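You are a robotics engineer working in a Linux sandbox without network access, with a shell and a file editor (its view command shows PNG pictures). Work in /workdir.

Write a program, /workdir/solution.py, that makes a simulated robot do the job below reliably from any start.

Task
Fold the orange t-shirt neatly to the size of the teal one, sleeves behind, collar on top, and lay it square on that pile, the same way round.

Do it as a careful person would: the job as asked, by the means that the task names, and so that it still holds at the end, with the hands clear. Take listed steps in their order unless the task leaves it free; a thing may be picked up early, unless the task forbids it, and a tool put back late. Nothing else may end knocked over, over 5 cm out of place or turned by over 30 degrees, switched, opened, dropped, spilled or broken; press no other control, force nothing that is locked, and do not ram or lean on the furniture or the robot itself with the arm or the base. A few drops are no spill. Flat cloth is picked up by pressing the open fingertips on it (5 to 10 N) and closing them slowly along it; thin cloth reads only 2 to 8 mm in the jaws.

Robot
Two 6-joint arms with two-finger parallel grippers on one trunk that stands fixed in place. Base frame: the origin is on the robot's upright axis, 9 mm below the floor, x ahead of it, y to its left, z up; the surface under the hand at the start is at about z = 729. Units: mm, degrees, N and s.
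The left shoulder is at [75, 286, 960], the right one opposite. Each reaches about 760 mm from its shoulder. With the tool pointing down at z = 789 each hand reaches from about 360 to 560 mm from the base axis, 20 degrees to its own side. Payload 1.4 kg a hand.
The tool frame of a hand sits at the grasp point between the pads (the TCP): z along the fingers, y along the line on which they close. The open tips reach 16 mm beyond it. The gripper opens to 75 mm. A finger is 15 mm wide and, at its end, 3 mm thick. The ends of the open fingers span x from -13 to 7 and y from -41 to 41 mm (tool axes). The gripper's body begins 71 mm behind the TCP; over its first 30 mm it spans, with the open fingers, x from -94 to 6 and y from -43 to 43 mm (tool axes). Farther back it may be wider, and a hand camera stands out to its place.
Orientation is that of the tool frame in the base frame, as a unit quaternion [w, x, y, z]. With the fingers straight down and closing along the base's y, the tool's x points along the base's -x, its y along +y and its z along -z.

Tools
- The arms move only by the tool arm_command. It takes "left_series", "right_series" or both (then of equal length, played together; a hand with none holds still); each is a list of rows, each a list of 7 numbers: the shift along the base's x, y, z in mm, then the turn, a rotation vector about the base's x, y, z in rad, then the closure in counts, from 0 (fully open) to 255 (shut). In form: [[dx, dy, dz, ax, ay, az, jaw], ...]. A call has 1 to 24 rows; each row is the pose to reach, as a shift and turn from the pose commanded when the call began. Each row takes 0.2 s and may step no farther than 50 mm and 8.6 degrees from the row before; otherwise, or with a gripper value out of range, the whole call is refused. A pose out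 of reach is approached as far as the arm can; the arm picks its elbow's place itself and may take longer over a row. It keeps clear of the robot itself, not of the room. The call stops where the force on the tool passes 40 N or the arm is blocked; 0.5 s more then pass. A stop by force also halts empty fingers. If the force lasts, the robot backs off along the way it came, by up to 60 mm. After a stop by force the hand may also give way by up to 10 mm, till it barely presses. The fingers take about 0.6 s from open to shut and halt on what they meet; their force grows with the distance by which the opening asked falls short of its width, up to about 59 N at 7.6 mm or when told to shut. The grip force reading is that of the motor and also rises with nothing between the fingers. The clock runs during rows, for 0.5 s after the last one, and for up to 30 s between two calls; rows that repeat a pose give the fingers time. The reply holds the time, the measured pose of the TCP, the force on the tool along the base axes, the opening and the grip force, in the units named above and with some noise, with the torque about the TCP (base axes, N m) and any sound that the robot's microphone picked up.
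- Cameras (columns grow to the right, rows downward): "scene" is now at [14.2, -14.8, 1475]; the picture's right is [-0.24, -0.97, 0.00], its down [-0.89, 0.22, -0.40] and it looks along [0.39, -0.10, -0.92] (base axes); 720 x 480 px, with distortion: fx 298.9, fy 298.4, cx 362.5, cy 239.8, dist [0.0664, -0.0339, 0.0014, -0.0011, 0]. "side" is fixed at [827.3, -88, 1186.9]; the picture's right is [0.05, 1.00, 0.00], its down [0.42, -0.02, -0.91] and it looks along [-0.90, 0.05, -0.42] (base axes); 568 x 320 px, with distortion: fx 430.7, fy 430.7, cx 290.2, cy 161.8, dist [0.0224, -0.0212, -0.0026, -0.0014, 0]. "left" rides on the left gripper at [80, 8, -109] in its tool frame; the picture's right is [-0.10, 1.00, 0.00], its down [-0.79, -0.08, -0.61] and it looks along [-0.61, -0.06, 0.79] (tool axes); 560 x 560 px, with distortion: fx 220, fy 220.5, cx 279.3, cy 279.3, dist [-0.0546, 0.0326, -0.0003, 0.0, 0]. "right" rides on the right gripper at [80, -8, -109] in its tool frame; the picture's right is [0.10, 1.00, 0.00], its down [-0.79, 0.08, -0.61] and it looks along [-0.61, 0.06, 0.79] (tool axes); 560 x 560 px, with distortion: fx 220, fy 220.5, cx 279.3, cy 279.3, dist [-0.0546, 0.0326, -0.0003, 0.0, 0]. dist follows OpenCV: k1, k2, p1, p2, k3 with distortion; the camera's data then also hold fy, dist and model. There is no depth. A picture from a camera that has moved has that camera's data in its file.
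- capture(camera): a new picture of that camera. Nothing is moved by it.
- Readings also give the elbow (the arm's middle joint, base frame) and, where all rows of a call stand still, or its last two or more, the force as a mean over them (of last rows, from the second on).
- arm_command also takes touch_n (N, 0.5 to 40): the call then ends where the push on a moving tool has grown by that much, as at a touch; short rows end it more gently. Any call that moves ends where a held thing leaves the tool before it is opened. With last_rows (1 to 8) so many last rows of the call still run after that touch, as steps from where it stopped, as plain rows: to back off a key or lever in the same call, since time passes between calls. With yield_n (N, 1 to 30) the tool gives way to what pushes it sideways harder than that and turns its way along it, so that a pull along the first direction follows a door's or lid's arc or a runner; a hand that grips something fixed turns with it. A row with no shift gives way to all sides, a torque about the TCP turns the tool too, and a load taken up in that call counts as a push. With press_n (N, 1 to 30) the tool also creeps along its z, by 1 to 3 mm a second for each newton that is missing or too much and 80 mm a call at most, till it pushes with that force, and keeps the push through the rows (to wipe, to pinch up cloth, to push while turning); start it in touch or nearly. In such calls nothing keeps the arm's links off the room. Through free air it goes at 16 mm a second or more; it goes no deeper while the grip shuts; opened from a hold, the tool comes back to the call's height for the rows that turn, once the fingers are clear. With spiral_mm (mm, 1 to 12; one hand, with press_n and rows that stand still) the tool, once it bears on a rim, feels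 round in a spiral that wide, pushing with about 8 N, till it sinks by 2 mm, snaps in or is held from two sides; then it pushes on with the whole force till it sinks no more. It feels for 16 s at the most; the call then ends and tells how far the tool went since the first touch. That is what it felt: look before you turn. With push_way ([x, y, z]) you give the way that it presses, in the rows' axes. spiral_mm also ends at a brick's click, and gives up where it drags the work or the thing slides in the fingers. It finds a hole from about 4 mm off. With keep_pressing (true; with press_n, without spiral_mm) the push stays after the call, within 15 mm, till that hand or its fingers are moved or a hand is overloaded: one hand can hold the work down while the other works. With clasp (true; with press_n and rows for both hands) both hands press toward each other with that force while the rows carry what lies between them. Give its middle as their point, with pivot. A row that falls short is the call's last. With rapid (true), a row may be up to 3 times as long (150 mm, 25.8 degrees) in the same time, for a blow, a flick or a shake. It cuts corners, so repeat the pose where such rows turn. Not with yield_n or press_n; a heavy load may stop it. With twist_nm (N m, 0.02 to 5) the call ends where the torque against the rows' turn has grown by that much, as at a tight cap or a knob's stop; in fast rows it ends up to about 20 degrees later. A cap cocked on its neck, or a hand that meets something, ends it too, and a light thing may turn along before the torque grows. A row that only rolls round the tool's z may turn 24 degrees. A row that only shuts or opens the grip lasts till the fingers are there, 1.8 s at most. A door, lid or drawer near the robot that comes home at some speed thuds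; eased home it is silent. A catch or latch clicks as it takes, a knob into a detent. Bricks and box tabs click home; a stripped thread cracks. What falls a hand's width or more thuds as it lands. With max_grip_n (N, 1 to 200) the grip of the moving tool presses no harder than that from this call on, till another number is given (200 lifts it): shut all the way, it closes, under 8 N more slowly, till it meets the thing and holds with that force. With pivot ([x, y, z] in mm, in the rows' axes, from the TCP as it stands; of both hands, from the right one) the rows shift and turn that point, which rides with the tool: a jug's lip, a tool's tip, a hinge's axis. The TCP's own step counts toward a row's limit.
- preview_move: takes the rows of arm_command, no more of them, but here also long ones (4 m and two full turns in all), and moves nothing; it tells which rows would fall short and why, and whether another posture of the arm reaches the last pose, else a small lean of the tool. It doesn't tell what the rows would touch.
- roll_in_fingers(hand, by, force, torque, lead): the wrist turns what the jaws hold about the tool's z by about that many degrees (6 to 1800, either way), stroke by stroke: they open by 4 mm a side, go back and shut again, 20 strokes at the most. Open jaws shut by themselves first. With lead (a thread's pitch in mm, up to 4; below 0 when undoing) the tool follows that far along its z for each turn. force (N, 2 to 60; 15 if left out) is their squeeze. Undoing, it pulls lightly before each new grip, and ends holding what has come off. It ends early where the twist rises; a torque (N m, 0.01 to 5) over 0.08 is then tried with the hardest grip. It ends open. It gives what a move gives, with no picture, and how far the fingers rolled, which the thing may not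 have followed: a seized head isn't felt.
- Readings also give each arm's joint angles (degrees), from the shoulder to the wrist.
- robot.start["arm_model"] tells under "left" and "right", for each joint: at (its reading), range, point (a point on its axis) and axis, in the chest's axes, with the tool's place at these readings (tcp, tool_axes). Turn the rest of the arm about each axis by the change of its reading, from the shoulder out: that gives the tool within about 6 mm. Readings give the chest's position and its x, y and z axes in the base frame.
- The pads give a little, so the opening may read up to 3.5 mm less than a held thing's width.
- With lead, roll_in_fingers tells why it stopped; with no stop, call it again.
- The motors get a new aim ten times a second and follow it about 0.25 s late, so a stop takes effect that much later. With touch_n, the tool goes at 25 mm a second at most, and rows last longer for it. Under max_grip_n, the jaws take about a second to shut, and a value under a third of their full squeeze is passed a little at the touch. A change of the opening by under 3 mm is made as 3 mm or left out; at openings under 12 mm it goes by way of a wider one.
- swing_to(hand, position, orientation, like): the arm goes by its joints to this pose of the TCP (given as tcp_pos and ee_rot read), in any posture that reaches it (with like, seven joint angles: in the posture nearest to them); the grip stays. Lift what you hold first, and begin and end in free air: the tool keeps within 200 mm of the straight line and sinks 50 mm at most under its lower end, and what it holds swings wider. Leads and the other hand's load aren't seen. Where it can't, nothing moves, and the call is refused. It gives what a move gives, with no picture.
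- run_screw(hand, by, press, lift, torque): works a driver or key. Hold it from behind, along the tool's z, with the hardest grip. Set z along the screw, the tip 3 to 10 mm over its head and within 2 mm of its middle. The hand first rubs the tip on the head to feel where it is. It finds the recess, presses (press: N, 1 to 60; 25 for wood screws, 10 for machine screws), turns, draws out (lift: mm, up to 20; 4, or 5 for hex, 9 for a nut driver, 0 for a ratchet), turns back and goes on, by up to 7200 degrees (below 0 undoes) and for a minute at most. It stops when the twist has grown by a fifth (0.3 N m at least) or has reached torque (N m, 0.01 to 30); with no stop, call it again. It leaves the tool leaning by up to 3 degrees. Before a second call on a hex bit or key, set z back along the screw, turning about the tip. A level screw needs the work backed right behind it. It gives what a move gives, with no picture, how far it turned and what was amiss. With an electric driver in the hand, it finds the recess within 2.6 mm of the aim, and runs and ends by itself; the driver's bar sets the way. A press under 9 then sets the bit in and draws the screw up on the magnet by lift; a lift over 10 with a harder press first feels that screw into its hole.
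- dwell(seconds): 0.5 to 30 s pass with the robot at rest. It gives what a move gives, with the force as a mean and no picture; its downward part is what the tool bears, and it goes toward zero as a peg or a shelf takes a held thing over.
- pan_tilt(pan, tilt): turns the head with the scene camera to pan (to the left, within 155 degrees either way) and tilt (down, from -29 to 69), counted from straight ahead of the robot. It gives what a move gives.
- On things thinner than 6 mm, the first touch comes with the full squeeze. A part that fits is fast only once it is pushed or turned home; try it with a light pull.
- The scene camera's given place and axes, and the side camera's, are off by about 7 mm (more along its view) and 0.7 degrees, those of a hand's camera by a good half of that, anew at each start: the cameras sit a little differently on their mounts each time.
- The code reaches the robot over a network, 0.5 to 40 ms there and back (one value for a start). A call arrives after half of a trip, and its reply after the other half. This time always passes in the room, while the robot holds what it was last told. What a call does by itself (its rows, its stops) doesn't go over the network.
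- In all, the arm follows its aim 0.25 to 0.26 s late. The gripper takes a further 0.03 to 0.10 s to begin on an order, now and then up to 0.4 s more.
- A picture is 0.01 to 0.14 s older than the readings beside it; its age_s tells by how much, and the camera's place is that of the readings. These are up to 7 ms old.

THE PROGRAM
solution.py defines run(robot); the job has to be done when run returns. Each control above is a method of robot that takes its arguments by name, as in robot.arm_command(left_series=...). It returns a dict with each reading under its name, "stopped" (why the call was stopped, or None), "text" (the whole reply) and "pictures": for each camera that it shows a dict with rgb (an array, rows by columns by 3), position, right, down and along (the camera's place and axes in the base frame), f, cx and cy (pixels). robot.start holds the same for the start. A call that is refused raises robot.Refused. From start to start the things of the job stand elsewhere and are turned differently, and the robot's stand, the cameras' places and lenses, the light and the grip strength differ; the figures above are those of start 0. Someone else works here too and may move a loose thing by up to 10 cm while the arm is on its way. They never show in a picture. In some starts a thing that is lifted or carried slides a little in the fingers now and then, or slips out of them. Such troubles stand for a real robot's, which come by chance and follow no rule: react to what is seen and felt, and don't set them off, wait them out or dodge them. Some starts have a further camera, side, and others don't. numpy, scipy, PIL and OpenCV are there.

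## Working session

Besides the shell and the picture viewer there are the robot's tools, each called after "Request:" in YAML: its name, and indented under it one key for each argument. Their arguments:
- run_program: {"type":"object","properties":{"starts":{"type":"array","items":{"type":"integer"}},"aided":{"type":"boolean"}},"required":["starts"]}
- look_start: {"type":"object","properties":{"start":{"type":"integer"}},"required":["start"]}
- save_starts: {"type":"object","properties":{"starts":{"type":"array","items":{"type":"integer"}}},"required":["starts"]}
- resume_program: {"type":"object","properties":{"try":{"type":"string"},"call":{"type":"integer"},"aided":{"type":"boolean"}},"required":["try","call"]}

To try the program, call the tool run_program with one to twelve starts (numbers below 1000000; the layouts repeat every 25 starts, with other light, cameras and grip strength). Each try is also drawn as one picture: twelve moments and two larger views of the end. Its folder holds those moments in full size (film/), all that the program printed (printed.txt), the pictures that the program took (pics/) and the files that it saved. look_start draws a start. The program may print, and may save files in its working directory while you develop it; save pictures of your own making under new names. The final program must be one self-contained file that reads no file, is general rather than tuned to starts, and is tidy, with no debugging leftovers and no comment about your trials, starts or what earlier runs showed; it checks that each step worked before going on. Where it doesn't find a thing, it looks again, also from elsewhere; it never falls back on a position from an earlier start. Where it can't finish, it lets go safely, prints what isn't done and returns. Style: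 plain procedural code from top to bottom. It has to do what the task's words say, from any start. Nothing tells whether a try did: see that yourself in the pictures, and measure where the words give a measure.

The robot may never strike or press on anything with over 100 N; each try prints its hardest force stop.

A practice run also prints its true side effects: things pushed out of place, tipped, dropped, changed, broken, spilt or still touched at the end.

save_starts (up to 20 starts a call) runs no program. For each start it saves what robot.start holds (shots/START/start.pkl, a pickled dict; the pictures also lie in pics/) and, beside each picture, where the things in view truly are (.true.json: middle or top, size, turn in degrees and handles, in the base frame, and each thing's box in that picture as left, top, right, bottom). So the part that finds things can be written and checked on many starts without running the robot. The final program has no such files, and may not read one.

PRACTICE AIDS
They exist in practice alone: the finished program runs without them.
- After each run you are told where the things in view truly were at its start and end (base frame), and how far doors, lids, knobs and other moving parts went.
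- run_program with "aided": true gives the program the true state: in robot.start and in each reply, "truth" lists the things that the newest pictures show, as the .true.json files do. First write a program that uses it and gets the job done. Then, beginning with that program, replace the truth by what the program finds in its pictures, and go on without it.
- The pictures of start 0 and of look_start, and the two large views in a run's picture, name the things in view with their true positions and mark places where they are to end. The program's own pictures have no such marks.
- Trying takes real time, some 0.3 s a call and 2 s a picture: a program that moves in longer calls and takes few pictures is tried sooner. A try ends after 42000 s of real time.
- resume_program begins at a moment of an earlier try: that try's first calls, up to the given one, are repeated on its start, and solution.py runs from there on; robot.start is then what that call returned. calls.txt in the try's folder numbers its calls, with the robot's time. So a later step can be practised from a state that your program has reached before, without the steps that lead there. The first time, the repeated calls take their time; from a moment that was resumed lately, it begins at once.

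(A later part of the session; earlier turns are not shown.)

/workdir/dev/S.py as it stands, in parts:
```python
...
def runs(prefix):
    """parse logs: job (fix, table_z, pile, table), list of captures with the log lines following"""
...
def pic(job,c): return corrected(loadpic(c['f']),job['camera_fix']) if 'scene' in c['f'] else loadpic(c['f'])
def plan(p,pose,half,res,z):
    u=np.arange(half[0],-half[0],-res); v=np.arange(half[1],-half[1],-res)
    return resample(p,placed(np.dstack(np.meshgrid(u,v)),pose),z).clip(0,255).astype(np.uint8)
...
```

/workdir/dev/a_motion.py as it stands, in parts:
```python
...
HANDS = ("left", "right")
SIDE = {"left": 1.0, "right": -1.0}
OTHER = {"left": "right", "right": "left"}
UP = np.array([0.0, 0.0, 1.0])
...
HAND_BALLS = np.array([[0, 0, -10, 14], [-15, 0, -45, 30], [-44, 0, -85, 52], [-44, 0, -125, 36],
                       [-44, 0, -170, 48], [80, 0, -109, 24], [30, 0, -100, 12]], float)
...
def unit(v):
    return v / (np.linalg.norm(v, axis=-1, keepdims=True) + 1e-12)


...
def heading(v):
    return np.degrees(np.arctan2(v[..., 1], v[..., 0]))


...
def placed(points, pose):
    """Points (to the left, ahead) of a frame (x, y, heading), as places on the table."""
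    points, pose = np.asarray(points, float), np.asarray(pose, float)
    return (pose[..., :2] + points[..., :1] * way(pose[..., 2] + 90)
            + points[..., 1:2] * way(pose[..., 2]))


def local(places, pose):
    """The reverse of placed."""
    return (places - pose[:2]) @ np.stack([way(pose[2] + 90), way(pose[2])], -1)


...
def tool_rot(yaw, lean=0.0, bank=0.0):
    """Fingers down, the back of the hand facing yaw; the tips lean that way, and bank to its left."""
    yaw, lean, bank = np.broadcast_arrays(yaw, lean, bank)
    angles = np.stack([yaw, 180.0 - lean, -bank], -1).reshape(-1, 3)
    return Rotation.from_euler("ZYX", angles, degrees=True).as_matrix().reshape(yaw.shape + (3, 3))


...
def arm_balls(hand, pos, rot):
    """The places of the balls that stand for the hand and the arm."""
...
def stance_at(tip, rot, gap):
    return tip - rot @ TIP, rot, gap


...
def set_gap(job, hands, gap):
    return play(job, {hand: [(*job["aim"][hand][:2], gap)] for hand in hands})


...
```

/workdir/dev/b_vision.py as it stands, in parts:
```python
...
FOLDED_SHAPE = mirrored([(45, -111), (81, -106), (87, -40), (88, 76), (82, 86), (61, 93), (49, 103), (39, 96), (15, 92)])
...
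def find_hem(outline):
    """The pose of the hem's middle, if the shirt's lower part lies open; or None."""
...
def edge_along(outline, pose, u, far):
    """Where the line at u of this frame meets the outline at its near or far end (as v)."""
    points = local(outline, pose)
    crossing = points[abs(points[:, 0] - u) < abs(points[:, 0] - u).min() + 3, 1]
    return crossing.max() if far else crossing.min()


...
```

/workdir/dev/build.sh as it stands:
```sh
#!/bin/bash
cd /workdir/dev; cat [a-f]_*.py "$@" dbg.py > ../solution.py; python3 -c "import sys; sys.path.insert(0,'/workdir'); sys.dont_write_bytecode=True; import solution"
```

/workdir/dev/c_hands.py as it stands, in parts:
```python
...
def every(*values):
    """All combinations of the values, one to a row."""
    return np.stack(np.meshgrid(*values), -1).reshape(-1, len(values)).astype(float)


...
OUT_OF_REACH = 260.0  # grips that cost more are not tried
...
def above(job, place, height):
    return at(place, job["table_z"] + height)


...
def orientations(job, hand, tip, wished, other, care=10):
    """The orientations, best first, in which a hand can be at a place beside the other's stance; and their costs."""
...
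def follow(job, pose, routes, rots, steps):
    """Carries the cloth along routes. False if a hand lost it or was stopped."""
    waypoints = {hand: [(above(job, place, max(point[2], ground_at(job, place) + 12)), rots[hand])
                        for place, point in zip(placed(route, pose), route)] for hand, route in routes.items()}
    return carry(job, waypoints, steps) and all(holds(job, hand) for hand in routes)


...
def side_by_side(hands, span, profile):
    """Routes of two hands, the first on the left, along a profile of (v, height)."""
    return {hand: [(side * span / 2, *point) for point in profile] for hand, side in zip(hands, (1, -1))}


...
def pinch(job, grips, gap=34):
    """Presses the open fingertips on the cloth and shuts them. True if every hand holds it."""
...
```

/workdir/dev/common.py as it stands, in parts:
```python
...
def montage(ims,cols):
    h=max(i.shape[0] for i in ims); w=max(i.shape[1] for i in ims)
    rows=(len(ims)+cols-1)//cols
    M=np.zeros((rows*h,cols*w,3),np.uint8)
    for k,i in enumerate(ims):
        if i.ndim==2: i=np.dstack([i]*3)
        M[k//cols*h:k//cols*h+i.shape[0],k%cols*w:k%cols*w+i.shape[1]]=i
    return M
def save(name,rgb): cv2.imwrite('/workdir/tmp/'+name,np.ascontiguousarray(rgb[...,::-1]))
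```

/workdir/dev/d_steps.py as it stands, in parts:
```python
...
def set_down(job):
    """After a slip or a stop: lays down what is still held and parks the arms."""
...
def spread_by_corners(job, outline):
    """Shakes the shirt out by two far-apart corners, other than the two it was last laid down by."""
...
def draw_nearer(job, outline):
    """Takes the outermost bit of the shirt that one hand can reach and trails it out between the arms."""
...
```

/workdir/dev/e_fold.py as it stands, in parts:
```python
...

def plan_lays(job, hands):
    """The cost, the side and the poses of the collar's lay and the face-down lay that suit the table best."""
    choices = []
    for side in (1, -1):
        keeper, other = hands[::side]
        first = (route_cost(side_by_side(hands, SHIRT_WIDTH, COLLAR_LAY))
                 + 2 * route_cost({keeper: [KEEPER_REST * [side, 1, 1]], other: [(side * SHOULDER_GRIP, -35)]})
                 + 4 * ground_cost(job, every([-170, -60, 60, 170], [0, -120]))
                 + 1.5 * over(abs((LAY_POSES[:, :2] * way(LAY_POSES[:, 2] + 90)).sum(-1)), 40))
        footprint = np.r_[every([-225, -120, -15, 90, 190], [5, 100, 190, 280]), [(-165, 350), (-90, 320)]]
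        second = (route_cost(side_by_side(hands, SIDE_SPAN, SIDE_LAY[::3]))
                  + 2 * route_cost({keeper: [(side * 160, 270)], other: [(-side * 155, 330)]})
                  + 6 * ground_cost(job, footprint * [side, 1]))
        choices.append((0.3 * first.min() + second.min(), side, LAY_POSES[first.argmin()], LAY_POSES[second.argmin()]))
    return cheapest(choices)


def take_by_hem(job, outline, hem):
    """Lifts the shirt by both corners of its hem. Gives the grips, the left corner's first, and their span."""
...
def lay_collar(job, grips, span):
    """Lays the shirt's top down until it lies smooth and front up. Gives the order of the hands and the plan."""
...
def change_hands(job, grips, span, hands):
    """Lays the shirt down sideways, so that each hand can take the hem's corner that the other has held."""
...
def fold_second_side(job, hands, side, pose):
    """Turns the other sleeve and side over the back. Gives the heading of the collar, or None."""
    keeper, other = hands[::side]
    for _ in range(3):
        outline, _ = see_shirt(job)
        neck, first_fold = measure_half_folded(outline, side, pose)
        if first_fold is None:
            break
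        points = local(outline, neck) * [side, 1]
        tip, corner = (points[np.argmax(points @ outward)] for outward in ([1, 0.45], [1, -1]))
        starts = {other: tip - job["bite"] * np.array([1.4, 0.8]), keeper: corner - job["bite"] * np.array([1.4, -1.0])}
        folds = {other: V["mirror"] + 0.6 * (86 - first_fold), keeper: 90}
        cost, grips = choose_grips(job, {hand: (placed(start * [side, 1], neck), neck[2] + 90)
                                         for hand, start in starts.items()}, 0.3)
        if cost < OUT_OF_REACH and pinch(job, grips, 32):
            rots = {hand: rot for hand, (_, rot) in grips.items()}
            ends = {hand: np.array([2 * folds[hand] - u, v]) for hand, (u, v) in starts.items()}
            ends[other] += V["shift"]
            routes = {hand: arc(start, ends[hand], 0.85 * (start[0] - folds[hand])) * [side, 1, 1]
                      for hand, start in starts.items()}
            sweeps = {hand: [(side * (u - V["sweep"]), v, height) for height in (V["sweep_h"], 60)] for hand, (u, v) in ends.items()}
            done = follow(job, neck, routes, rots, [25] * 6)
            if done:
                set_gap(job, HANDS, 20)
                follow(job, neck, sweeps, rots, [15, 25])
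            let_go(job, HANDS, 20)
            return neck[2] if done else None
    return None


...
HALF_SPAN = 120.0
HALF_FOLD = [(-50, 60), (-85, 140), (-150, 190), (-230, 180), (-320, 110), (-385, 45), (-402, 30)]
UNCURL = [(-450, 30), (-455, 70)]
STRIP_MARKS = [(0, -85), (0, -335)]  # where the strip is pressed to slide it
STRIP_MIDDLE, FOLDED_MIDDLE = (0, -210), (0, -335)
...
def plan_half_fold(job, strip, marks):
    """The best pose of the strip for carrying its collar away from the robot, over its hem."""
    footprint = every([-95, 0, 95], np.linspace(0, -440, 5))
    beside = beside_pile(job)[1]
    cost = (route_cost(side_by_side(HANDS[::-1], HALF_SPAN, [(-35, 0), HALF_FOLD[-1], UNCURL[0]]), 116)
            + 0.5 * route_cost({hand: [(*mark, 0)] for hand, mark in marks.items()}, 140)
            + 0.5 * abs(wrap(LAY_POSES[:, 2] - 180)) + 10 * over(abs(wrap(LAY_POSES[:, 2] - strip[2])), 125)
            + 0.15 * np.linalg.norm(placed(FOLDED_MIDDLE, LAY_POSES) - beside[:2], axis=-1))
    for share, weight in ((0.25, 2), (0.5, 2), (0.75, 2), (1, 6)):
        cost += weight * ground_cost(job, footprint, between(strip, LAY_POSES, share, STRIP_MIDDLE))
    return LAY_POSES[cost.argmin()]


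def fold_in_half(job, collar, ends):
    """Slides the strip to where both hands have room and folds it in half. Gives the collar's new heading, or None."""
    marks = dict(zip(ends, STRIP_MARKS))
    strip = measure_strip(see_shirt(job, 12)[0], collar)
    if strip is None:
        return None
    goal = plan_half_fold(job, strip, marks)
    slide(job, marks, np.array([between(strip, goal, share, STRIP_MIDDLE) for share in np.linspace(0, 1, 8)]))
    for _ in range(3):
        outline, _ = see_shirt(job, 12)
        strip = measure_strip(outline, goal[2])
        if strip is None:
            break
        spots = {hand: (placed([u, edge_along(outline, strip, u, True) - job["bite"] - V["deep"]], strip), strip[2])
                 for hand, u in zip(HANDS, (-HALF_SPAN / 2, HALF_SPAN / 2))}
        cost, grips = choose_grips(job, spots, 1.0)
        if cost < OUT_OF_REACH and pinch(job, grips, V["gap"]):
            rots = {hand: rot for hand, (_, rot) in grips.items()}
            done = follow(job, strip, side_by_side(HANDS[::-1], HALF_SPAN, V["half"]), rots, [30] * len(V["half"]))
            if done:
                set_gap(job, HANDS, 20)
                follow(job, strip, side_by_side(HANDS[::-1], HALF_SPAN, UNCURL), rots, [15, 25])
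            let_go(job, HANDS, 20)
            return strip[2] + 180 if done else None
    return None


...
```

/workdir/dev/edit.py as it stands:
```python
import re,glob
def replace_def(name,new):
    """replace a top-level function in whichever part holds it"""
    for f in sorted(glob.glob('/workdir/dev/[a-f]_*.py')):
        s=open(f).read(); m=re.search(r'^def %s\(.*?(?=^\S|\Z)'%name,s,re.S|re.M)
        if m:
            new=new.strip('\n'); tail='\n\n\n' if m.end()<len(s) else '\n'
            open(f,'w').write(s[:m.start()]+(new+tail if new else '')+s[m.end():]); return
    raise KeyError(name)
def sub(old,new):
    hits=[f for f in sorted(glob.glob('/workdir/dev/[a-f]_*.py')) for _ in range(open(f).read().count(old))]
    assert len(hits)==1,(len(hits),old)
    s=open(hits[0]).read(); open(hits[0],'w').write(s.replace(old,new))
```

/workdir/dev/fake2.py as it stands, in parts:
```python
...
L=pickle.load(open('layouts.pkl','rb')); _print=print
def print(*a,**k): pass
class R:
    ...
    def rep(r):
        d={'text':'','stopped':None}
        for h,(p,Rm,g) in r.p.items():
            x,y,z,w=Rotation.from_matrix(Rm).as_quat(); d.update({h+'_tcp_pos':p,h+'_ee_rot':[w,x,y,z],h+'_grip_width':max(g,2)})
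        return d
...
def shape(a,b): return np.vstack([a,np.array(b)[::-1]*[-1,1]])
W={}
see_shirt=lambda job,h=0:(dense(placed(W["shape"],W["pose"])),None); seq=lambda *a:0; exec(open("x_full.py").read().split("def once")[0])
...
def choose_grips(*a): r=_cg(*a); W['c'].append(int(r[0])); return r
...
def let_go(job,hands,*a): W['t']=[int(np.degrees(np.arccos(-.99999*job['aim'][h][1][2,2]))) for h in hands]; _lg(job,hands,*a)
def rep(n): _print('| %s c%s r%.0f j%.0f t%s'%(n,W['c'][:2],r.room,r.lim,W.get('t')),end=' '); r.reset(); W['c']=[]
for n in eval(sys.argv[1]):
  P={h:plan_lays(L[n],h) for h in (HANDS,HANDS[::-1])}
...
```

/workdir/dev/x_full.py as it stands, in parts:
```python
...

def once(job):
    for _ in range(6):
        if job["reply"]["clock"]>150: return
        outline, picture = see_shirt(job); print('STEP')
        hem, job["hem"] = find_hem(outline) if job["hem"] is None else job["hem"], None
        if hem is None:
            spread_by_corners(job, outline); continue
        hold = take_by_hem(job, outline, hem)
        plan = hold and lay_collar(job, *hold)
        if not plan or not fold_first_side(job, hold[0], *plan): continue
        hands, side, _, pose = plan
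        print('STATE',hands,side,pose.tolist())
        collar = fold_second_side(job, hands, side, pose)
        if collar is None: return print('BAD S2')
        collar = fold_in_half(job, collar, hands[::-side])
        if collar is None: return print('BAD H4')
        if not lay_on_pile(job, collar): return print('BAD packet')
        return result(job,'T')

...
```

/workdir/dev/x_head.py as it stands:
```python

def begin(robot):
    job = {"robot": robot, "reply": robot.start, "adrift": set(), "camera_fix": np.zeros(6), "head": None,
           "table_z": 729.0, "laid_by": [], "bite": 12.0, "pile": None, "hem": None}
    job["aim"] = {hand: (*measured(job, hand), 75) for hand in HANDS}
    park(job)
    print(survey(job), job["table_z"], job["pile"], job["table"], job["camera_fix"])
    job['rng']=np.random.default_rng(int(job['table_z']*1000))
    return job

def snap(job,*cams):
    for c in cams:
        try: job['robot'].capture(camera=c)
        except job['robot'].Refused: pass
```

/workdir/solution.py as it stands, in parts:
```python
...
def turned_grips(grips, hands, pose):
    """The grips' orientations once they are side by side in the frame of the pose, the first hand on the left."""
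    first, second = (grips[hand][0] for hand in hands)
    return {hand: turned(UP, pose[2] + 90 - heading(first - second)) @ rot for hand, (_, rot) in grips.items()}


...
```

```bash
cd /workdir/dev; cat > /tmp/ed.py <<'E'
import sys; sys.path.insert(0,'/workdir/dev')
from edit import *
sub('''HALF_FOLD = [(-50, 60), (-85, 140), (-150, 190), (-230, 180), (-320, 110), (-385, 45), (-402, 30)]
UNCURL = [(-450, 30), (-455, 70)]
''','''HALF_LINE = -218.0  # the grips on the shoulders are mirrored in this line
HALF_FOLD = np.array([(0.05, 45), (0.18, 85), (0.37, 105), (0.58, 100), (0.8, 72), (0.95, 42), (1, 30)])  # share, height
''')
sub("[(-35, 0), HALF_FOLD[-1], UNCURL[0]]","[(-35, 0), (-400, 30), (-450, 30)]")
sub('''        spots = {hand: (placed([u, edge_along(outline, strip, u, True) - job["bite"] - V["deep"]], strip), strip[2])
                 for hand, u in zip(HANDS, (-HALF_SPAN / 2, HALF_SPAN / 2))}
        cost, grips = choose_grips(job, spots, 1.0)
        if cost < OUT_OF_REACH and pinch(job, grips, V["gap"]):
            rots = {hand: rot for hand, (_, rot) in grips.items()}
            done = follow(job, strip, side_by_side(HANDS[::-1], HALF_SPAN, V["half"]), rots, [30] * len(V["half"]))
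            if done:
                set_gap(job, HANDS, 20)
                follow(job, strip, side_by_side(HANDS[::-1], HALF_SPAN, UNCURL), rots, [15, 25])
            let_go(job, HANDS, 20)
            return strip[2] + 180 if done else None
''','''        starts = {hand: (u, np.clip(edge_along(outline, strip, u, True), -25, -10) - job["bite"] - V["deep"])
                  for hand, u in zip(HANDS, (-HALF_SPAN / 2, HALF_SPAN / 2))}
        cost, grips = choose_grips(job, {hand: (placed(start, strip), strip[2]) for hand, start in starts.items()}, 1.0)
        if cost < OUT_OF_REACH and pinch(job, grips, V["gap"]):
            routes = {hand: np.array([(u, v + 2 * share * (HALF_LINE - v), height) for share, height in V["half"]])
                      for hand, (u, v) in starts.items()}
            return strip[2] + 180 if turn_over(job, grips, strip, routes, [0, -48, 0]) else None
''')
sub('''            rots = {hand: rot for hand, (_, rot) in grips.items()}
            ends =''','''            ends =''')
sub('''            sweeps = {hand: [(side * (u - V["sweep"]), v, height) for height in (V["sweep_h"], 60)] for hand, (u, v) in ends.items()}
            done = follow(job, neck, routes, rots, [25] * 6)
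            if done:
                set_gap(job, HANDS, 20)
                follow(job, neck, sweeps, rots, [15, 25])
            let_go(job, HANDS, 20)
            return neck[2] if done else None
''','''            return neck[2] if turn_over(job, grips, neck, routes, [-side * V["sweep"], 0, V["sweep_h"]]) else None
''')
sub('''def plan_lays(''','''def turn_over(job, grips, pose, routes, onward):
    """Carries an edge over and lets go of it while moving onward, which uncurls it. False if it was lost before."""
    rots = {hand: rot for hand, (_, rot) in grips.items()}
    done = follow(job, pose, routes, rots, [28] * len(routes["left"]))
    if done:
        set_gap(job, HANDS, 20)
        follow(job, pose, {hand: route[-1] + onward + np.outer([0, 40], UP) for hand, route in routes.items()}, rots, [15, 25])
    let_go(job, HANDS, 20)
    return done


def plan_lays(''')
E
python3 /tmp/ed.py; python3 - <<'E'
s=open('/workdir/dev/x_full.py').read()
s=s.replace(s[s.index('HIGH='):s.index('def once')],'''HIGH=[(.04,60),(.14,140),(.31,190),(.53,180),(.78,110),(.95,45),(1,30)]
V=dict(mirror=102,shift=(0,0),sweep=45,sweep_h=8,deep=8,gap=34,half=HALF_FOLD)

''')
open('/workdir/dev/x_full.py','w').write(s)
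s=open('/workdir/dev/fake2.py').read()
open('/workdir/dev/fake3.py','w').write(s[:s.index('for n in eval')]+'''
collar_mark=lambda *a:0.8
for n in eval(sys.argv[1]):
  P={h:plan_lays(L[n],h) for h in (HANDS,HANDS[::-1])}
  for hands,(c,side,a,b) in P.items():
   for yaws in ((-45,45),(45,-45),(-100,100),(0,0)):
    r=R(); job=dict(L[n],robot=r,reply=r.rep(),aim=dict(r.p),adrift=set(),bite=12.,plans={hands:P[hands],hands[::-1]:(9999,)}); W.update(c=[],n=0,shape=shape(FULL,FULL),pose=a)
    grips={h:(np.array([460,SIDE[h]*145]),tool_rot(yaws[h=='right'])) for h in hands}
    for h in HANDS:
        t=above(job,grips[h][0],500); r.p[h]=job['aim'][h]=stance_at(t,orientations(job,h,t,grips[h][1],job['aim'][OTHER[h]])[0][0],0)
    lay_collar(job,grips,290)
    B=np.vstack([arm_balls(h,*job['aim'][h][:2]) for h in HANDS]); rad=np.tile(np.r_[HAND_BALLS[:,3],[45]*7],2); eye=np.array([14,0,1475.])
    rays=unit(np.array([above(job,p,0) for p in placed(every([-110,-55,0,55,110],[10,-80]),a)])-eye)
    d=np.linalg.norm(np.cross((B-eye)[:,None],rays),axis=-1)-rad[:,None]
    _print(n,'ta'[hands!=HANDS],a,yaws,'ray %.0f ball %d'%(d.min(),d.min(1).argmin()%14),'r%.0f j%.0f'%(r.room,r.lim))
''')
E
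python3 fake3.py "[0,9,20]"
```

```text
0 t [560. -40.   0.] (-45, 45) ray 28 ball 2 r179 j4
0 t [560. -40.   0.] (45, -45) ray 66 ball 5 r150 j4
0 t [560. -40.   0.] (-100, 100) ray 25 ball 2 r127 j5
0 t [560. -40.   0.] (0, 0) ray 53 ball 2 r232 j4
0 a [360.  60. 170.] (-45, 45) ray 134 ball 8 r178 j5
0 a [360.  60. 170.] (45, -45) ray 147 ball 8 r185 j4
0 a [360.  60. 170.] (-100, 100) ray 132 ball 8 r146 j4
0 a [360.  60. 170.] (0, 0) ray 145 ball 8 r229 j4
9 t [560.  40.   0.] (-45, 45) ray 28 ball 2 r154 j5
9 t [560.  40.   0.] (45, -45) ray 67 ball 5 r147 j4
9 t [560.  40.   0.] (-100, 100) ray 26 ball 2 r127 j4
9 t [560.  40.   0.] (0, 0) ray 53 ball 2 r201 j4
9 a [420.  60. 170.] (-45, 45) ray 132 ball 8 r162 j4
9 a [420.  60. 170.] (45, -45) ray 144 ball 8 r178 j4
9 a [420.  60. 170.] (-100, 100) ray 129 ball 8 r143 j4
9 a [420.  60. 170.] (0, 0) ray 131 ball 8 r241 j4
20 t [540.  60.   5.] (-45, 45) ray 39 ball 2 r177 j4
20 t [540.  60.   5.] (45, -45) ray 83 ball 5 r143 j5
20 t [540.  60.   5.] (-100, 100) ray 40 ball 2 r127 j4
20 t [540.  60.   5.] (0, 0) ray 63 ball 2 r227 j4
20 a [380. 100. 175.] (-45, 45) ray 132 ball 8 r178 j4
20 a [380. 100. 175.] (45, -45) ray 140 ball 7 r158 j4
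20 a [380. 100. 175.] (-100, 100) ray 130 ball 8 r140 j4
20 a [380. 100. 175.] (0, 0) ray 134 ball 8 r230 j4
```

```bash
cd /workdir/dev; ./build.sh x_head.py x_res.py x_full.py
```

```text
(no output)
```

Request:
run_program:
  starts: [0,1,2,4,7,8,12,15,17,19,20,21]
  aided: true

```text
start 0: the program ran to its end; ended at 59 s after 49 calls; force stops 0; side effects: guest tee is still touched; picture: runs/036_start0/film.png
truly, at the start (base frame, mm): orange t-shirt middle [343.0, -12.0, 759.0], its own corners (two of the hem, then the upper outer ends) [[311.0, -31.0, 731.0], [359.0, -30.0, 731.0], [416.0, -67.0, 730.0], [294.0, 70.0, 730.0]], the middle of its top edge [391.0, 31.0, 730.0], 20% lying open; folded teal t-shirt middle [385.0, -482.0, 760.0], turned -90.0 degrees; folded blue t-shirt middle [383.0, -479.0, 739.0], turned -93.0 degrees
truly, at the end (base frame, mm): orange t-shirt middle [452.0, -49.0, 1132.0], its own corners (two of the hem, then the upper outer ends) [[443.0, 52.0, 934.0], [407.0, -207.0, 980.0], [445.0, -203.0, 1162.0], [464.0, 200.0, 1200.0]], the middle of its top edge [486.0, -21.0, 1105.0], 18% lying open
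^^^^^^^^^^^^^^^
  File "solution.py", line 816, in turned_grips
    turn = pose[2] + 90 - heading(grips[hands[0]][0] - grips[hands[1]][0])
                                        ~~~~~^^^
KeyError: 0

start 1: the program ran to its end; ended at 58 s after 52 calls; force stops 0; side effects: guest tee is still touched; picture: runs/036_start1/film.png
truly, at the start (base frame, mm): orange t-shirt middle [417.0, 59.0, 755.0], its own corners (two of the hem, then the upper outer ends) [[392.0, 86.0, 727.0], [403.0, 39.0, 727.0], [379.0, -24.0, 726.0], [488.0, 123.0, 726.0]], the middle of its top edge [470.0, 20.0, 727.0], 21% lying open; folded teal t-shirt middle [266.0, -283.0, 757.0], turned -121.0 degrees; folded blue t-shirt middle [271.0, -276.0, 735.0], turned -123.0 degrees
truly, at the end (base frame, mm): orange t-shirt middle [459.0, -49.0, 1125.0], its own corners (two of the hem, then the upper outer ends) [[448.0, 54.0, 924.0], [417.0, -214.0, 985.0], [449.0, -199.0, 1163.0], [467.0, 195.0, 1189.0]], the middle of its top edge [476.0, -26.0, 1090.0], 18% lying open
^^^^^^^^^^^^^^^
  File "solution.py", line 816, in turned_grips
    turn = pose[2] + 90 - heading(grips[hands[0]][0] - grips[hands[1]][0])
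                                        ~~~~~^^^
KeyError: 0

start 2: the program ran to its end; ended at 62 s after 53 calls; force stops 0; side effects: guest tee is still touched; picture: runs/036_start2/film.png
truly, at the start (base frame, mm): orange t-shirt middle [523.0, 119.0, 754.0], its own corners (two of the hem, then the upper outer ends) [[490.0, 136.0, 726.0], [515.0, 96.0, 726.0], [512.0, 28.0, 725.0], [569.0, 202.0, 725.0]], the middle of its top edge [585.0, 99.0, 726.0], 21% lying open; folded teal t-shirt middle [357.0, -204.0, 756.0], turned -132.0 degrees; folded blue t-shirt middle [355.0, -203.0, 734.0], turned -135.0 degrees
truly, at the end (base frame, mm): orange t-shirt middle [453.0, -43.0, 1122.0], its own corners (two of the hem, then the upper outer ends) [[426.0, 61.0, 933.0], [420.0, -210.0, 987.0], [434.0, -222.0, 1145.0], [459.0, 216.0, 1200.0]], the middle of its top edge [480.0, -9.0, 1085.0], 20% lying open
^^^^^^^^^^^^^^^
  File "solution.py", line 816, in turned_grips
    turn = pose[2] + 90 - heading(grips[hands[0]][0] - grips[hands[1]][0])
                                        ~~~~~^^^
KeyError: 0

start 4: the program ran to its end; ended at 62 s after 53 calls; force stops 0; side effects: guest tee is still touched; picture: runs/036_start4/film.png
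truly, at the start (base frame, mm): orange t-shirt middle [403.0, -93.0, 752.0], its own corners (two of the hem, then the upper outer ends) [[369.0, -105.0, 723.0], [415.0, -114.0, 723.0], [464.0, -161.0, 723.0], [373.0, -3.0, 723.0]], the middle of its top edge [460.0, -60.0, 723.0], 21% lying open
truly, at the end (base frame, mm): orange t-shirt middle [447.0, -52.0, 1126.0], its own corners (two of the hem, then the upper outer ends) [[438.0, 46.0, 931.0], [403.0, -216.0, 984.0], [433.0, -243.0, 1144.0], [461.0, 213.0, 1199.0]], the middle of its top edge [465.0, -16.0, 1090.0], 19% lying open
^^^^^^^^^^^^^^^
  File "solution.py", line 816, in turned_grips
    turn = pose[2] + 90 - heading(grips[hands[0]][0] - grips[hands[1]][0])
                                        ~~~~~^^^
KeyError: 0

start 7: the program ran to its end; ended at 55 s after 50 calls; force stops 0; side effects: guest tee is still touched; picture: runs/036_start7/film.png
truly, at the start (base frame, mm): orange t-shirt middle [420.0, 0.0, 752.0], its own corners (two of the hem, then the upper outer ends) [[386.0, -14.0, 724.0], [433.0, -20.0, 724.0], [484.0, -64.0, 723.0], [384.0, 89.0, 723.0]], the middle of its top edge [474.0, 36.0, 724.0], 21% lying open; folded teal t-shirt middle [418.0, -330.0, 754.0], turned -67.0 degrees; folded blue t-shirt middle [414.0, -331.0, 732.0], turned -69.0 degrees
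truly, at the end (base frame, mm): orange t-shirt middle [462.0, -18.0, 1111.0], its own corners (two of the hem, then the upper outer ends) [[460.0, 104.0, 920.0], [448.0, -164.0, 941.0], [465.0, -234.0, 1121.0], [465.0, 222.0, 1202.0]], the middle of its top edge [469.0, 12.0, 1085.0], 14% lying open
^^^^^^^^^^^^^^^
  File "solution.py", line 816, in turned_grips
    turn = pose[2] + 90 - heading(grips[hands[0]][0] - grips[hands[1]][0])
                                        ~~~~~^^^
KeyError: 0

start 8: the program ran to its end; ended at 57 s after 49 calls; force stops 0; side effects: guest tee is still touched; picture: runs/036_start8/film.png
truly, at the start (base frame, mm): orange t-shirt middle [364.0, -25.0, 748.0], its own corners (two of the hem, then the upper outer ends) [[332.0, -7.0, 720.0], [356.0, -48.0, 720.0], [352.0, -115.0, 719.0], [413.0, 57.0, 719.0]], the middle of its top edge [426.0, -46.0, 720.0], 20% lying open; folded teal t-shirt middle [150.0, -403.0, 749.0], turned -121.0 degrees; folded blue t-shirt middle [155.0, -396.0, 728.0], turned -123.0 degrees
truly, at the end (base frame, mm): orange t-shirt middle [451.0, -48.0, 1116.0], its own corners (two of the hem, then the upper outer ends) [[444.0, 54.0, 923.0], [417.0, -214.0, 979.0], [433.0, -229.0, 1149.0], [458.0, 199.0, 1199.0]], the middle of its top edge [464.0, -17.0, 1072.0], 17% lying open
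^^^^^^^^^^^^^^^
  File "solution.py", line 816, in turned_grips
    turn = pose[2] + 90 - heading(grips[hands[0]][0] - grips[hands[1]][0])
                                        ~~~~~^^^
KeyError: 0

start 12: the program ran to its end; ended at 57 s after 53 calls; force stops 0; side effects: guest tee is still touched; picture: runs/036_start12/film.png
truly, at the start (base frame, mm): orange t-shirt middle [381.0, 243.0, 750.0], its own corners (two of the hem, then the upper outer ends) [[348.0, 226.0, 722.0], [395.0, 223.0, 722.0], [450.0, 182.0, 721.0], [339.0, 329.0, 721.0]], the middle of its top edge [433.0, 282.0, 722.0], 20% lying open; folded teal t-shirt middle [473.0, -75.0, 751.0], turned -112.0 degrees; folded blue t-shirt middle [472.0, -69.0, 730.0], turned -115.0 degrees
truly, at the end (base frame, mm): orange t-shirt middle [462.0, -21.0, 1109.0], its own corners (two of the hem, then the upper outer ends) [[459.0, 97.0, 923.0], [452.0, -167.0, 947.0], [465.0, -235.0, 1106.0], [466.0, 219.0, 1204.0]], the middle of its top edge [471.0, 3.0, 1072.0], 16% lying open
^^^^^^^^^^^^^^^
  File "solution.py", line 816, in turned_grips
    turn = pose[2] + 90 - heading(grips[hands[0]][0] - grips[hands[1]][0])
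                                        ~~~~~^^^
KeyError: 0

start 15: the program ran to its end; ended at 61 s after 52 calls; force stops 0; side effects: guest tee is still touched; picture: runs/036_start15/film.png
truly, at the start (base frame, mm): orange t-shirt middle [423.0, -165.0, 747.0], its own corners (two of the hem, then the upper outer ends) [[391.0, -181.0, 718.0], [438.0, -184.0, 718.0], [492.0, -225.0, 718.0], [382.0, -79.0, 718.0]], the middle of its top edge [476.0, -125.0, 718.0], 21% lying open; folded teal t-shirt middle [515.0, -638.0, 748.0], turned -61.0 degrees; folded blue t-shirt middle [510.0, -639.0, 727.0], turned -63.0 degrees
truly, at the end (base frame, mm): orange t-shirt middle [453.0, -51.0, 1113.0], its own corners (two of the hem, then the upper outer ends) [[444.0, 45.0, 916.0], [407.0, -214.0, 977.0], [431.0, -226.0, 1131.0], [460.0, 203.0, 1194.0]], the middle of its top edge [475.0, -16.0, 1072.0], 19% lying open
^^^^^^^^^^^^^^^
  File "solution.py", line 816, in turned_grips
    turn = pose[2] + 90 - heading(grips[hands[0]][0] - grips[hands[1]][0])
                                        ~~~~~^^^
KeyError: 0

start 17: the program ran to its end; ended at 57 s after 50 calls; force stops 0; side effects: guest tee is still touched; picture: runs/036_start17/film.png
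truly, at the start (base frame, mm): orange t-shirt middle [589.0, 38.0, 744.0], its own corners (two of the hem, then the upper outer ends) [[559.0, 58.0, 716.0], [580.0, 16.0, 716.0], [571.0, -51.0, 715.0], [643.0, 117.0, 715.0]], the middle of its top edge [649.0, 13.0, 716.0], 21% lying open; folded teal t-shirt middle [313.0, -201.0, 745.0], turned -160.0 degrees; folded blue t-shirt middle [318.0, -193.0, 724.0], turned -163.0 degrees
truly, at the end (base frame, mm): orange t-shirt middle [447.0, -35.0, 1085.0], its own corners (two of the hem, then the upper outer ends) [[403.0, -56.0, 888.0], [477.0, -143.0, 1031.0], [493.0, -129.0, 1050.0], [399.0, 110.0, 1013.0]], the middle of its top edge [490.0, 53.0, 1092.0], 20% lying open
^^^^^^^^^^^^^^^
  File "solution.py", line 816, in turned_grips
    turn = pose[2] + 90 - heading(grips[hands[0]][0] - grips[hands[1]][0])
                                        ~~~~~^^^
KeyError: 0

start 19: the program ran to its end; ended at 80 s after 58 calls; force stops 0; side effects: guest tee is still touched; picture: runs/036_start19/film.png
truly, at the start (base frame, mm): orange t-shirt middle [437.0, 367.0, 751.0], its own corners (two of the hem, then the upper outer ends) [[419.0, 335.0, 722.0], [460.0, 359.0, 722.0], [527.0, 356.0, 722.0], [354.0, 415.0, 722.0]], the middle of its top edge [458.0, 429.0, 722.0], 21% lying open
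truly, at the end (base frame, mm): orange t-shirt middle [533.0, 2.0, 1123.0], its own corners (two of the hem, then the upper outer ends) [[584.0, -82.0, 1074.0], [554.0, 7.0, 1005.0], [466.0, 230.0, 1193.0], [555.0, -147.0, 1010.0]], the middle of its top edge [487.0, 69.0, 1014.0], 20% lying open
^^^^^^^^^^^^^^^
  File "solution.py", line 816, in turned_grips
    turn = pose[2] + 90 - heading(grips[hands[0]][0] - grips[hands[1]][0])
                                        ~~~~~^^^
KeyError: 0

start 20: the program ran to its end; ended at 59 s after 54 calls; force stops 0; side effects: guest tee is still touched; picture: runs/036_start20/film.png
truly, at the start (base frame, mm): orange t-shirt middle [311.0, 167.0, 743.0], its own corners (two of the hem, then the upper outer ends) [[299.0, 132.0, 714.0], [335.0, 162.0, 714.0], [403.0, 169.0, 714.0], [222.0, 201.0, 714.0]], the middle of its top edge [322.0, 231.0, 714.0], 21% lying open
truly, at the end (base frame, mm): orange t-shirt middle [496.0, 0.0, 1110.0], its own corners (two of the hem, then the upper outer ends) [[469.0, 87.0, 926.0], [508.0, -173.0, 975.0], [536.0, -199.0, 1101.0], [456.0, 268.0, 1194.0]], the middle of its top edge [497.0, 50.0, 1065.0], 19% lying open
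^^^^^^^^^^^^^^^
  File "solution.py", line 816, in turned_grips
    turn = pose[2] + 90 - heading(grips[hands[0]][0] - grips[hands[1]][0])
                                        ~~~~~^^^
KeyError: 0

start 21: the program ran to its end; ended at 61 s after 54 calls; force stops 0; side effects: guest tee is still touched; picture: runs/036_start21/film.png
truly, at the start (base frame, mm): orange t-shirt middle [434.0, 268.0, 740.0], its own corners (two of the hem, then the upper outer ends) [[398.0, 275.0, 712.0], [433.0, 244.0, 712.0], [451.0, 179.0, 711.0], [453.0, 362.0, 711.0]], the middle of its top edge [499.0, 268.0, 712.0], 21% lying open; folded teal t-shirt middle [458.0, -170.0, 741.0], turned -94.0 degrees; folded blue t-shirt middle [457.0, -169.0, 720.0], turned -96.0 degrees
truly, at the end (base frame, mm): orange t-shirt middle [462.0, -31.0, 1097.0], its own corners (two of the hem, then the upper outer ends) [[459.0, 83.0, 903.0], [455.0, -185.0, 933.0], [448.0, -222.0, 1125.0], [464.0, 223.0, 1184.0]], the middle of its top edge [485.0, -4.0, 1066.0], 16% lying open; folded teal t-shirt middle [458.0, -170.0, 741.0], turned -94.0 degrees
^^^^^^^^^^^^^^^
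  File "solution.py", line 816, in turned_grips
    turn = pose[2] + 90 - heading(grips[hands[0]][0] - grips[hands[1]][0])
                                        ~~~~~^^^
KeyError: 0
```

```bash
cd /workdir/dev; cat > /tmp/ed.py <<'E'
import sys; sys.path.insert(0,'/workdir/dev')
from edit import *
sub('''    turn = pose[2] + 90 - heading(grips[hands[0]][0] - grips[hands[1]][0])
''','''    first, second = (grips[hand][0] for hand in hands)
    turn = pose[2] + 90 - heading(first - second)
''')
s=open('/workdir/dev/fake2.py').read()
open('/workdir/dev/smoke.py','w').write(s[:s.index('for n in eval')]+'''
collar_mark=lambda *a:0.8; hanging_length=lambda j:350
_lt=lift_taut
def lift_taut(*a): _lt(*a); return 290
r=R(); job=dict(L[0],robot=r,reply=r.rep(),aim=dict(r.p),adrift=set(),bite=12.,laid_by=[],hem=None,fussy=True); W.update(c=[],n=0,shape=shape(FULL,FULL),pose=np.array([720,0,0.]))
o=see_shirt(job)[0]; spread_by_corners(job,o*.5+[200,0]); draw_nearer(job,o); hold=take_by_hem(job,o,find_hem(o)); W['pose']=job['plans'][HANDS][2]
_print(lay_collar(job,*hold)); change_hands(job,*hold,HANDS); take_by_hem(job,o,find_hem(o)); set_down(job); _print('ok')
''')
E
python3 /tmp/ed.py; python3 smoke.py; cat > pe.py <<'E'
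"""pe.py RUN: survey errors"""
from S import *
T={0:(385,-482,0,730),1:(266,-283,-31,726),2:(357,-204,-42,725),7:(418,-330,23,723),8:(150,-403,-31,719),12:(473,-75,-22,721),15:(515,-638,29,718),17:(313,-201,-70,715),21:(458,-170,-4,711)}
for j in runs(sys.argv[1]):
    if j['n']%25 in T: print(j['n'],np.r_[j['pile'],j['table_z']+1]-T[j['n']%25],j['table'])
    else: print(j['n'],'abs',j['pile'],j['table'])
E
python3 pe.py 036
```

```text
(('left', 'right'), 1, array([560., -40.,   0.]), array([280.,  60., -10.]))
ok
0 [ 3.2  8.8  1.  -1.4] [467.  -82.5  -1. ]
1 [-2.3  1.7  1.3  2.1] [490.7 -85.4 -40. ]
2 [ 0.3 -1.2  0.3  1.9] [584.8  12.1 -39. ]
4 abs [ 492.8 -517.6  -16.7] [ 641.3 -141.3    3. ]
7 [ 3.2 -4.2  0.8 -2.5] [538.1 -92.   -3. ]
8 [ 4.2 -1.9  1.4  0.6] [ 423.5 -211.6  -46. ]
12 [-2.4 -0.2 -0.5  0. ] [522.7 154.3  -3. ]
15 [-4.2 20.5  2.1  1.6] [ 555.5 -268.3   -6. ]
17 [ 0.1 -1.1  0.1  0.3] [ 567.  -113.4  -48. ]
19 abs [714.5 158.3  33.4] [541.3 359.   46. ]
20 abs [657.   77.9  35. ] [486.8 236.3  51. ]
21 [ 0.1 -1.3  0.3 -0.8] [595.5 188.   -4. ]
```

```bash
cd /workdir/dev; cat > v11.py <<'E'
from S import *
T={0:(385,-482,0,730),15:(515,-638,29,718),8:(150,-403,-31,719)}; ims=[]
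for j in runs('036'):
    if j['n'] in T:
        p=pic(j,j['steps'][0]); t=np.array(T[j['n']][:3],float); im=plan(p,t,(160,160),1,j['table_z']+34).copy(); print(j['camera_fix'])
        for pose,c in((t,(255,0,0)),(j['pile'],(0,0,255))): cv2.polylines(im,[np.round(160-local(placed(FOLDED_SHAPE,pose),t)).astype(np.int32)],True,c)
        ims.append(im)
save('m.png',montage(ims,3))
E
python3 v11.py; ./build.sh x_head.py x_res.py x_full.py
```

```text
[13.7 -0.5 18.2 -0.1 -1.2 -0.4]
[-0.9 -0.  -0.5  0.2 -0.7 -0. ]
[20.3  5.3  5.1 -0.4 -1.1  0.5]
```

View /workdir/tmp/m.png

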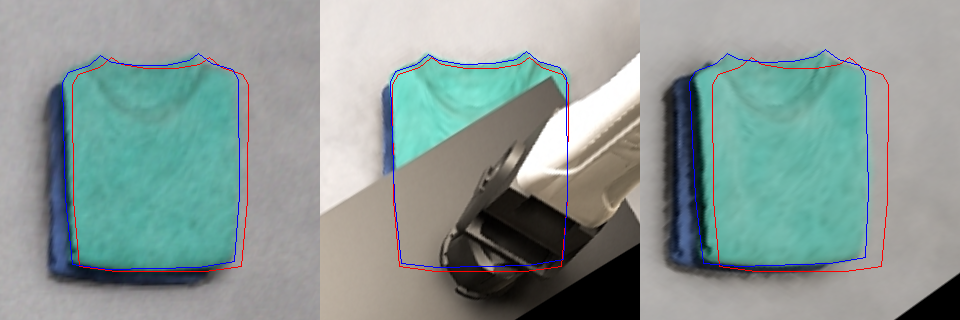

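Request:
run_program:
  starts: [0,1,2,4,7,8,12,15,17,19,20,21]
  aided: true

```text
start 0: the program ran to its end; ended at 229 s after 126 calls; force stops 0; side effects: none; picture: runs/037_start0/film.png
truly, at the start (base frame, mm): orange t-shirt middle [343.0, -12.0, 759.0], its own corners (two of the hem, then the upper outer ends) [[311.0, -31.0, 731.0], [359.0, -30.0, 731.0], [416.0, -67.0, 730.0], [294.0, 70.0, 730.0]], the middle of its top edge [391.0, 31.0, 730.0], 20% lying open; folded teal t-shirt middle [385.0, -482.0, 760.0], turned -90.0 degrees; folded blue t-shirt middle [383.0, -479.0, 739.0], turned -93.0 degrees
truly, at the end (base frame, mm): orange t-shirt middle [375.0, -491.0, 787.0], its own corners (two of the hem, then the upper outer ends) [[441.0, -465.0, 778.0], [452.0, -527.0, 778.0], [422.0, -448.0, 783.0], [370.0, -486.0, 791.0]], the middle of its top edge [471.0, -508.0, 785.0], 23% lying open; folded teal t-shirt middle [385.0, -482.0, 760.0], turned -90.0 degrees; folded blue t-shirt middle [383.0, -479.0, 739.0], turned -93.0 degrees

start 1: the program ran to its end; ended at 173 s after 103 calls; force stops 0; side effects: none; picture: runs/037_start1/film.png
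truly, at the start (base frame, mm): orange t-shirt middle [417.0, 59.0, 755.0], its own corners (two of the hem, then the upper outer ends) [[392.0, 86.0, 727.0], [403.0, 39.0, 727.0], [379.0, -24.0, 726.0], [488.0, 123.0, 726.0]], the middle of its top edge [470.0, 20.0, 727.0], 21% lying open; folded teal t-shirt middle [266.0, -283.0, 757.0], turned -121.0 degrees; folded blue t-shirt middle [271.0, -276.0, 735.0], turned -123.0 degrees
truly, at the end (base frame, mm): orange t-shirt middle [552.0, 28.0, 733.0], its own corners (two of the hem, then the upper outer ends) [[607.0, -241.0, 741.0], [374.0, -97.0, 741.0], [450.0, 224.0, 735.0], [504.0, 17.0, 726.0]], the middle of its top edge [652.0, 209.0, 727.0], 64% lying open; folded teal t-shirt middle [266.0, -283.0, 757.0], turned -121.0 degrees; folded blue t-shirt middle [271.0, -276.0, 735.0], turned -123.0 degrees

start 2: the program ran to its end; ended at 163 s after 96 calls; force stops 0; side effects: none; picture: runs/037_start2/film.png
truly, at the start (base frame, mm): orange t-shirt middle [523.0, 119.0, 754.0], its own corners (two of the hem, then the upper outer ends) [[490.0, 136.0, 726.0], [515.0, 96.0, 726.0], [512.0, 28.0, 725.0], [569.0, 202.0, 725.0]], the middle of its top edge [585.0, 99.0, 726.0], 21% lying open; folded teal t-shirt middle [357.0, -204.0, 756.0], turned -132.0 degrees; folded blue t-shirt middle [355.0, -203.0, 734.0], turned -135.0 degrees
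truly, at the end (base frame, mm): orange t-shirt middle [536.0, 46.0, 730.0], its own corners (two of the hem, then the upper outer ends) [[656.0, 281.0, 736.0], [447.0, 82.0, 737.0], [562.0, -145.0, 733.0], [389.0, 207.0, 727.0]], the middle of its top edge [404.0, -49.0, 729.0], 60% lying open; folded teal t-shirt middle [355.0, -203.0, 756.0], turned -128.0 degrees

start 4: the program ran to its end; ended at 241 s after 130 calls; force stops 0; side effects: none; picture: runs/037_start4/film.png
truly, at the start (base frame, mm): orange t-shirt middle [403.0, -93.0, 752.0], its own corners (two of the hem, then the upper outer ends) [[369.0, -105.0, 723.0], [415.0, -114.0, 723.0], [464.0, -161.0, 723.0], [373.0, -3.0, 723.0]], the middle of its top edge [460.0, -60.0, 723.0], 21% lying open
truly, at the end (base frame, mm): orange t-shirt middle [466.0, -525.0, 779.0], its own corners (two of the hem, then the upper outer ends) [[560.0, -554.0, 785.0], [549.0, -532.0, 768.0], [473.0, -478.0, 779.0], [491.0, -555.0, 771.0]], the middle of its top edge [566.0, -541.0, 779.0], 22% lying open; folded teal t-shirt middle [494.0, -526.0, 753.0], turned -108.0 degrees; folded blue t-shirt middle [492.0, -520.0, 732.0], turned -110.0 degrees

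start 7: the program ran to its end; ended at 236 s after 126 calls; force stops 0; side effects: none; picture: runs/037_start7/film.png
truly, at the start (base frame, mm): orange t-shirt middle [420.0, 0.0, 752.0], its own corners (two of the hem, then the upper outer ends) [[386.0, -14.0, 724.0], [433.0, -20.0, 724.0], [484.0, -64.0, 723.0], [384.0, 89.0, 723.0]], the middle of its top edge [474.0, 36.0, 724.0], 21% lying open; folded teal t-shirt middle [418.0, -330.0, 754.0], turned -67.0 degrees; folded blue t-shirt middle [414.0, -331.0, 732.0], turned -69.0 degrees
truly, at the end (base frame, mm): orange t-shirt middle [407.0, -341.0, 779.0], its own corners (two of the hem, then the upper outer ends) [[498.0, -240.0, 783.0], [505.0, -301.0, 780.0], [394.0, -328.0, 782.0], [411.0, -401.0, 775.0]], the middle of its top edge [487.0, -313.0, 776.0], 26% lying open; folded teal t-shirt middle [419.0, -334.0, 754.0], turned -66.0 degrees; folded blue t-shirt middle [414.0, -333.0, 732.0], turned -69.0 degrees

start 8: the program ran to its end; ended at 235 s after 127 calls; force stops 0; side effects: guest tee is still touched; picture: runs/037_start8/film.png
truly, at the start (base frame, mm): orange t-shirt middle [364.0, -25.0, 748.0], its own corners (two of the hem, then the upper outer ends) [[332.0, -7.0, 720.0], [356.0, -48.0, 720.0], [352.0, -115.0, 719.0], [413.0, 57.0, 719.0]], the middle of its top edge [426.0, -46.0, 720.0], 20% lying open; folded teal t-shirt middle [150.0, -403.0, 749.0], turned -121.0 degrees; folded blue t-shirt middle [155.0, -396.0, 728.0], turned -123.0 degrees
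truly, at the end (base frame, mm): orange t-shirt middle [205.0, -309.0, 769.0], its own corners (two of the hem, then the upper outer ends) [[283.0, -384.0, 771.0], [251.0, -404.0, 767.0], [214.0, -277.0, 721.0], [197.0, -285.0, 791.0]], the middle of its top edge [251.0, -382.0, 782.0], 16% lying open; folded teal t-shirt middle [150.0, -403.0, 749.0], turned -121.0 degrees; folded blue t-shirt middle [155.0, -396.0, 728.0], turned -123.0 degrees

start 12: the program ran to its end; ended at 174 s after 102 calls; force stops 0; side effects: none; picture: runs/037_start12/film.png
truly, at the start (base frame, mm): orange t-shirt middle [381.0, 243.0, 750.0], its own corners (two of the hem, then the upper outer ends) [[348.0, 226.0, 722.0], [395.0, 223.0, 722.0], [450.0, 182.0, 721.0], [339.0, 329.0, 721.0]], the middle of its top edge [433.0, 282.0, 722.0], 20% lying open; folded teal t-shirt middle [473.0, -75.0, 751.0], turned -112.0 degrees; folded blue t-shirt middle [472.0, -69.0, 730.0], turned -115.0 degrees
truly, at the end (base frame, mm): orange t-shirt middle [534.0, 219.0, 727.0], its own corners (two of the hem, then the upper outer ends) [[630.0, 255.0, 727.0], [565.0, 28.0, 740.0], [349.0, 77.0, 731.0], [618.0, 466.0, 729.0]], the middle of its top edge [406.0, 330.0, 722.0], 67% lying open

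start 15: the program ran to its end; ended at 157 s after 103 calls; force stops 0; side effects: none; picture: runs/037_start15/film.png
truly, at the start (base frame, mm): orange t-shirt middle [423.0, -165.0, 747.0], its own corners (two of the hem, then the upper outer ends) [[391.0, -181.0, 718.0], [438.0, -184.0, 718.0], [492.0, -225.0, 718.0], [382.0, -79.0, 718.0]], the middle of its top edge [476.0, -125.0, 718.0], 21% lying open; folded teal t-shirt middle [515.0, -638.0, 748.0], turned -61.0 degrees; folded blue t-shirt middle [510.0, -639.0, 727.0], turned -63.0 degrees
truly, at the end (base frame, mm): orange t-shirt middle [473.0, -6.0, 734.0], its own corners (two of the hem, then the upper outer ends) [[358.0, -224.0, 718.0], [459.0, -44.0, 718.0], [492.0, 39.0, 718.0], [410.0, 5.0, 722.0]], the middle of its top edge [545.0, 159.0, 743.0], 33% lying open; folded teal t-shirt middle [515.0, -638.0, 748.0], turned -61.0 degrees; folded blue t-shirt middle [510.0, -639.0, 727.0], turned -63.0 degrees

start 17: the program ran to its end; ended at 160 s after 94 calls; force stops 0; side effects: none; picture: runs/037_start17/film.png
truly, at the start (base frame, mm): orange t-shirt middle [589.0, 38.0, 744.0], its own corners (two of the hem, then the upper outer ends) [[559.0, 58.0, 716.0], [580.0, 16.0, 716.0], [571.0, -51.0, 715.0], [643.0, 117.0, 715.0]], the middle of its top edge [649.0, 13.0, 716.0], 21% lying open; folded teal t-shirt middle [313.0, -201.0, 745.0], turned -160.0 degrees; folded blue t-shirt middle [318.0, -193.0, 724.0], turned -163.0 degrees
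truly, at the end (base frame, mm): orange t-shirt middle [563.0, 53.0, 721.0], its own corners (two of the hem, then the upper outer ends) [[392.0, 214.0, 692.0], [394.0, -46.0, 716.0], [636.0, -172.0, 715.0], [639.0, 249.0, 723.0]], the middle of its top edge [545.0, 32.0, 720.0], 64% lying open; folded teal t-shirt middle [292.0, -196.0, 745.0], turned -143.0 degrees

start 19: the program ran to its end; ended at 162 s after 90 calls; force stops 0; side effects: none; picture: runs/037_start19/film.png
truly, at the start (base frame, mm): orange t-shirt middle [437.0, 367.0, 751.0], its own corners (two of the hem, then the upper outer ends) [[419.0, 335.0, 722.0], [460.0, 359.0, 722.0], [527.0, 356.0, 722.0], [354.0, 415.0, 722.0]], the middle of its top edge [458.0, 429.0, 722.0], 21% lying open
truly, at the end (base frame, mm): orange t-shirt middle [532.0, 215.0, 734.0], its own corners (two of the hem, then the upper outer ends) [[452.0, 135.0, 725.0], [640.0, 323.0, 729.0], [418.0, 397.0, 722.0], [424.0, 179.0, 726.0]], the middle of its top edge [647.0, 288.0, 725.0], 38% lying open

start 20: the program ran to its end; ended at 309 s after 158 calls; force stops 0; side effects: none; picture: runs/037_start20/film.png
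truly, at the start (base frame, mm): orange t-shirt middle [311.0, 167.0, 743.0], its own corners (two of the hem, then the upper outer ends) [[299.0, 132.0, 714.0], [335.0, 162.0, 714.0], [403.0, 169.0, 714.0], [222.0, 201.0, 714.0]], the middle of its top edge [322.0, 231.0, 714.0], 21% lying open
truly, at the end (base frame, mm): orange t-shirt middle [655.0, 105.0, 766.0], its own corners (two of the hem, then the upper outer ends) [[690.0, 244.0, 731.0], [680.0, 214.0, 746.0], [670.0, 102.0, 778.0], [623.0, 113.0, 785.0]], the middle of its top edge [760.0, 103.0, 757.0], 27% lying open

start 21: the program ran to its end; ended at 252 s after 135 calls; force stops 0; side effects: none; picture: runs/037_start21/film.png
truly, at the start (base frame, mm): orange t-shirt middle [434.0, 268.0, 740.0], its own corners (two of the hem, then the upper outer ends) [[398.0, 275.0, 712.0], [433.0, 244.0, 712.0], [451.0, 179.0, 711.0], [453.0, 362.0, 711.0]], the middle of its top edge [499.0, 268.0, 712.0], 21% lying open; folded teal t-shirt middle [458.0, -170.0, 741.0], turned -94.0 degrees; folded blue t-shirt middle [457.0, -169.0, 720.0], turned -96.0 degrees
truly, at the end (base frame, mm): orange t-shirt middle [443.0, -110.0, 754.0], its own corners (two of the hem, then the upper outer ends) [[496.0, 52.0, 733.0], [536.0, -10.0, 717.0], [464.0, -140.0, 757.0], [410.0, -116.0, 772.0]], the middle of its top edge [517.0, -184.0, 753.0], 32% lying open
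```

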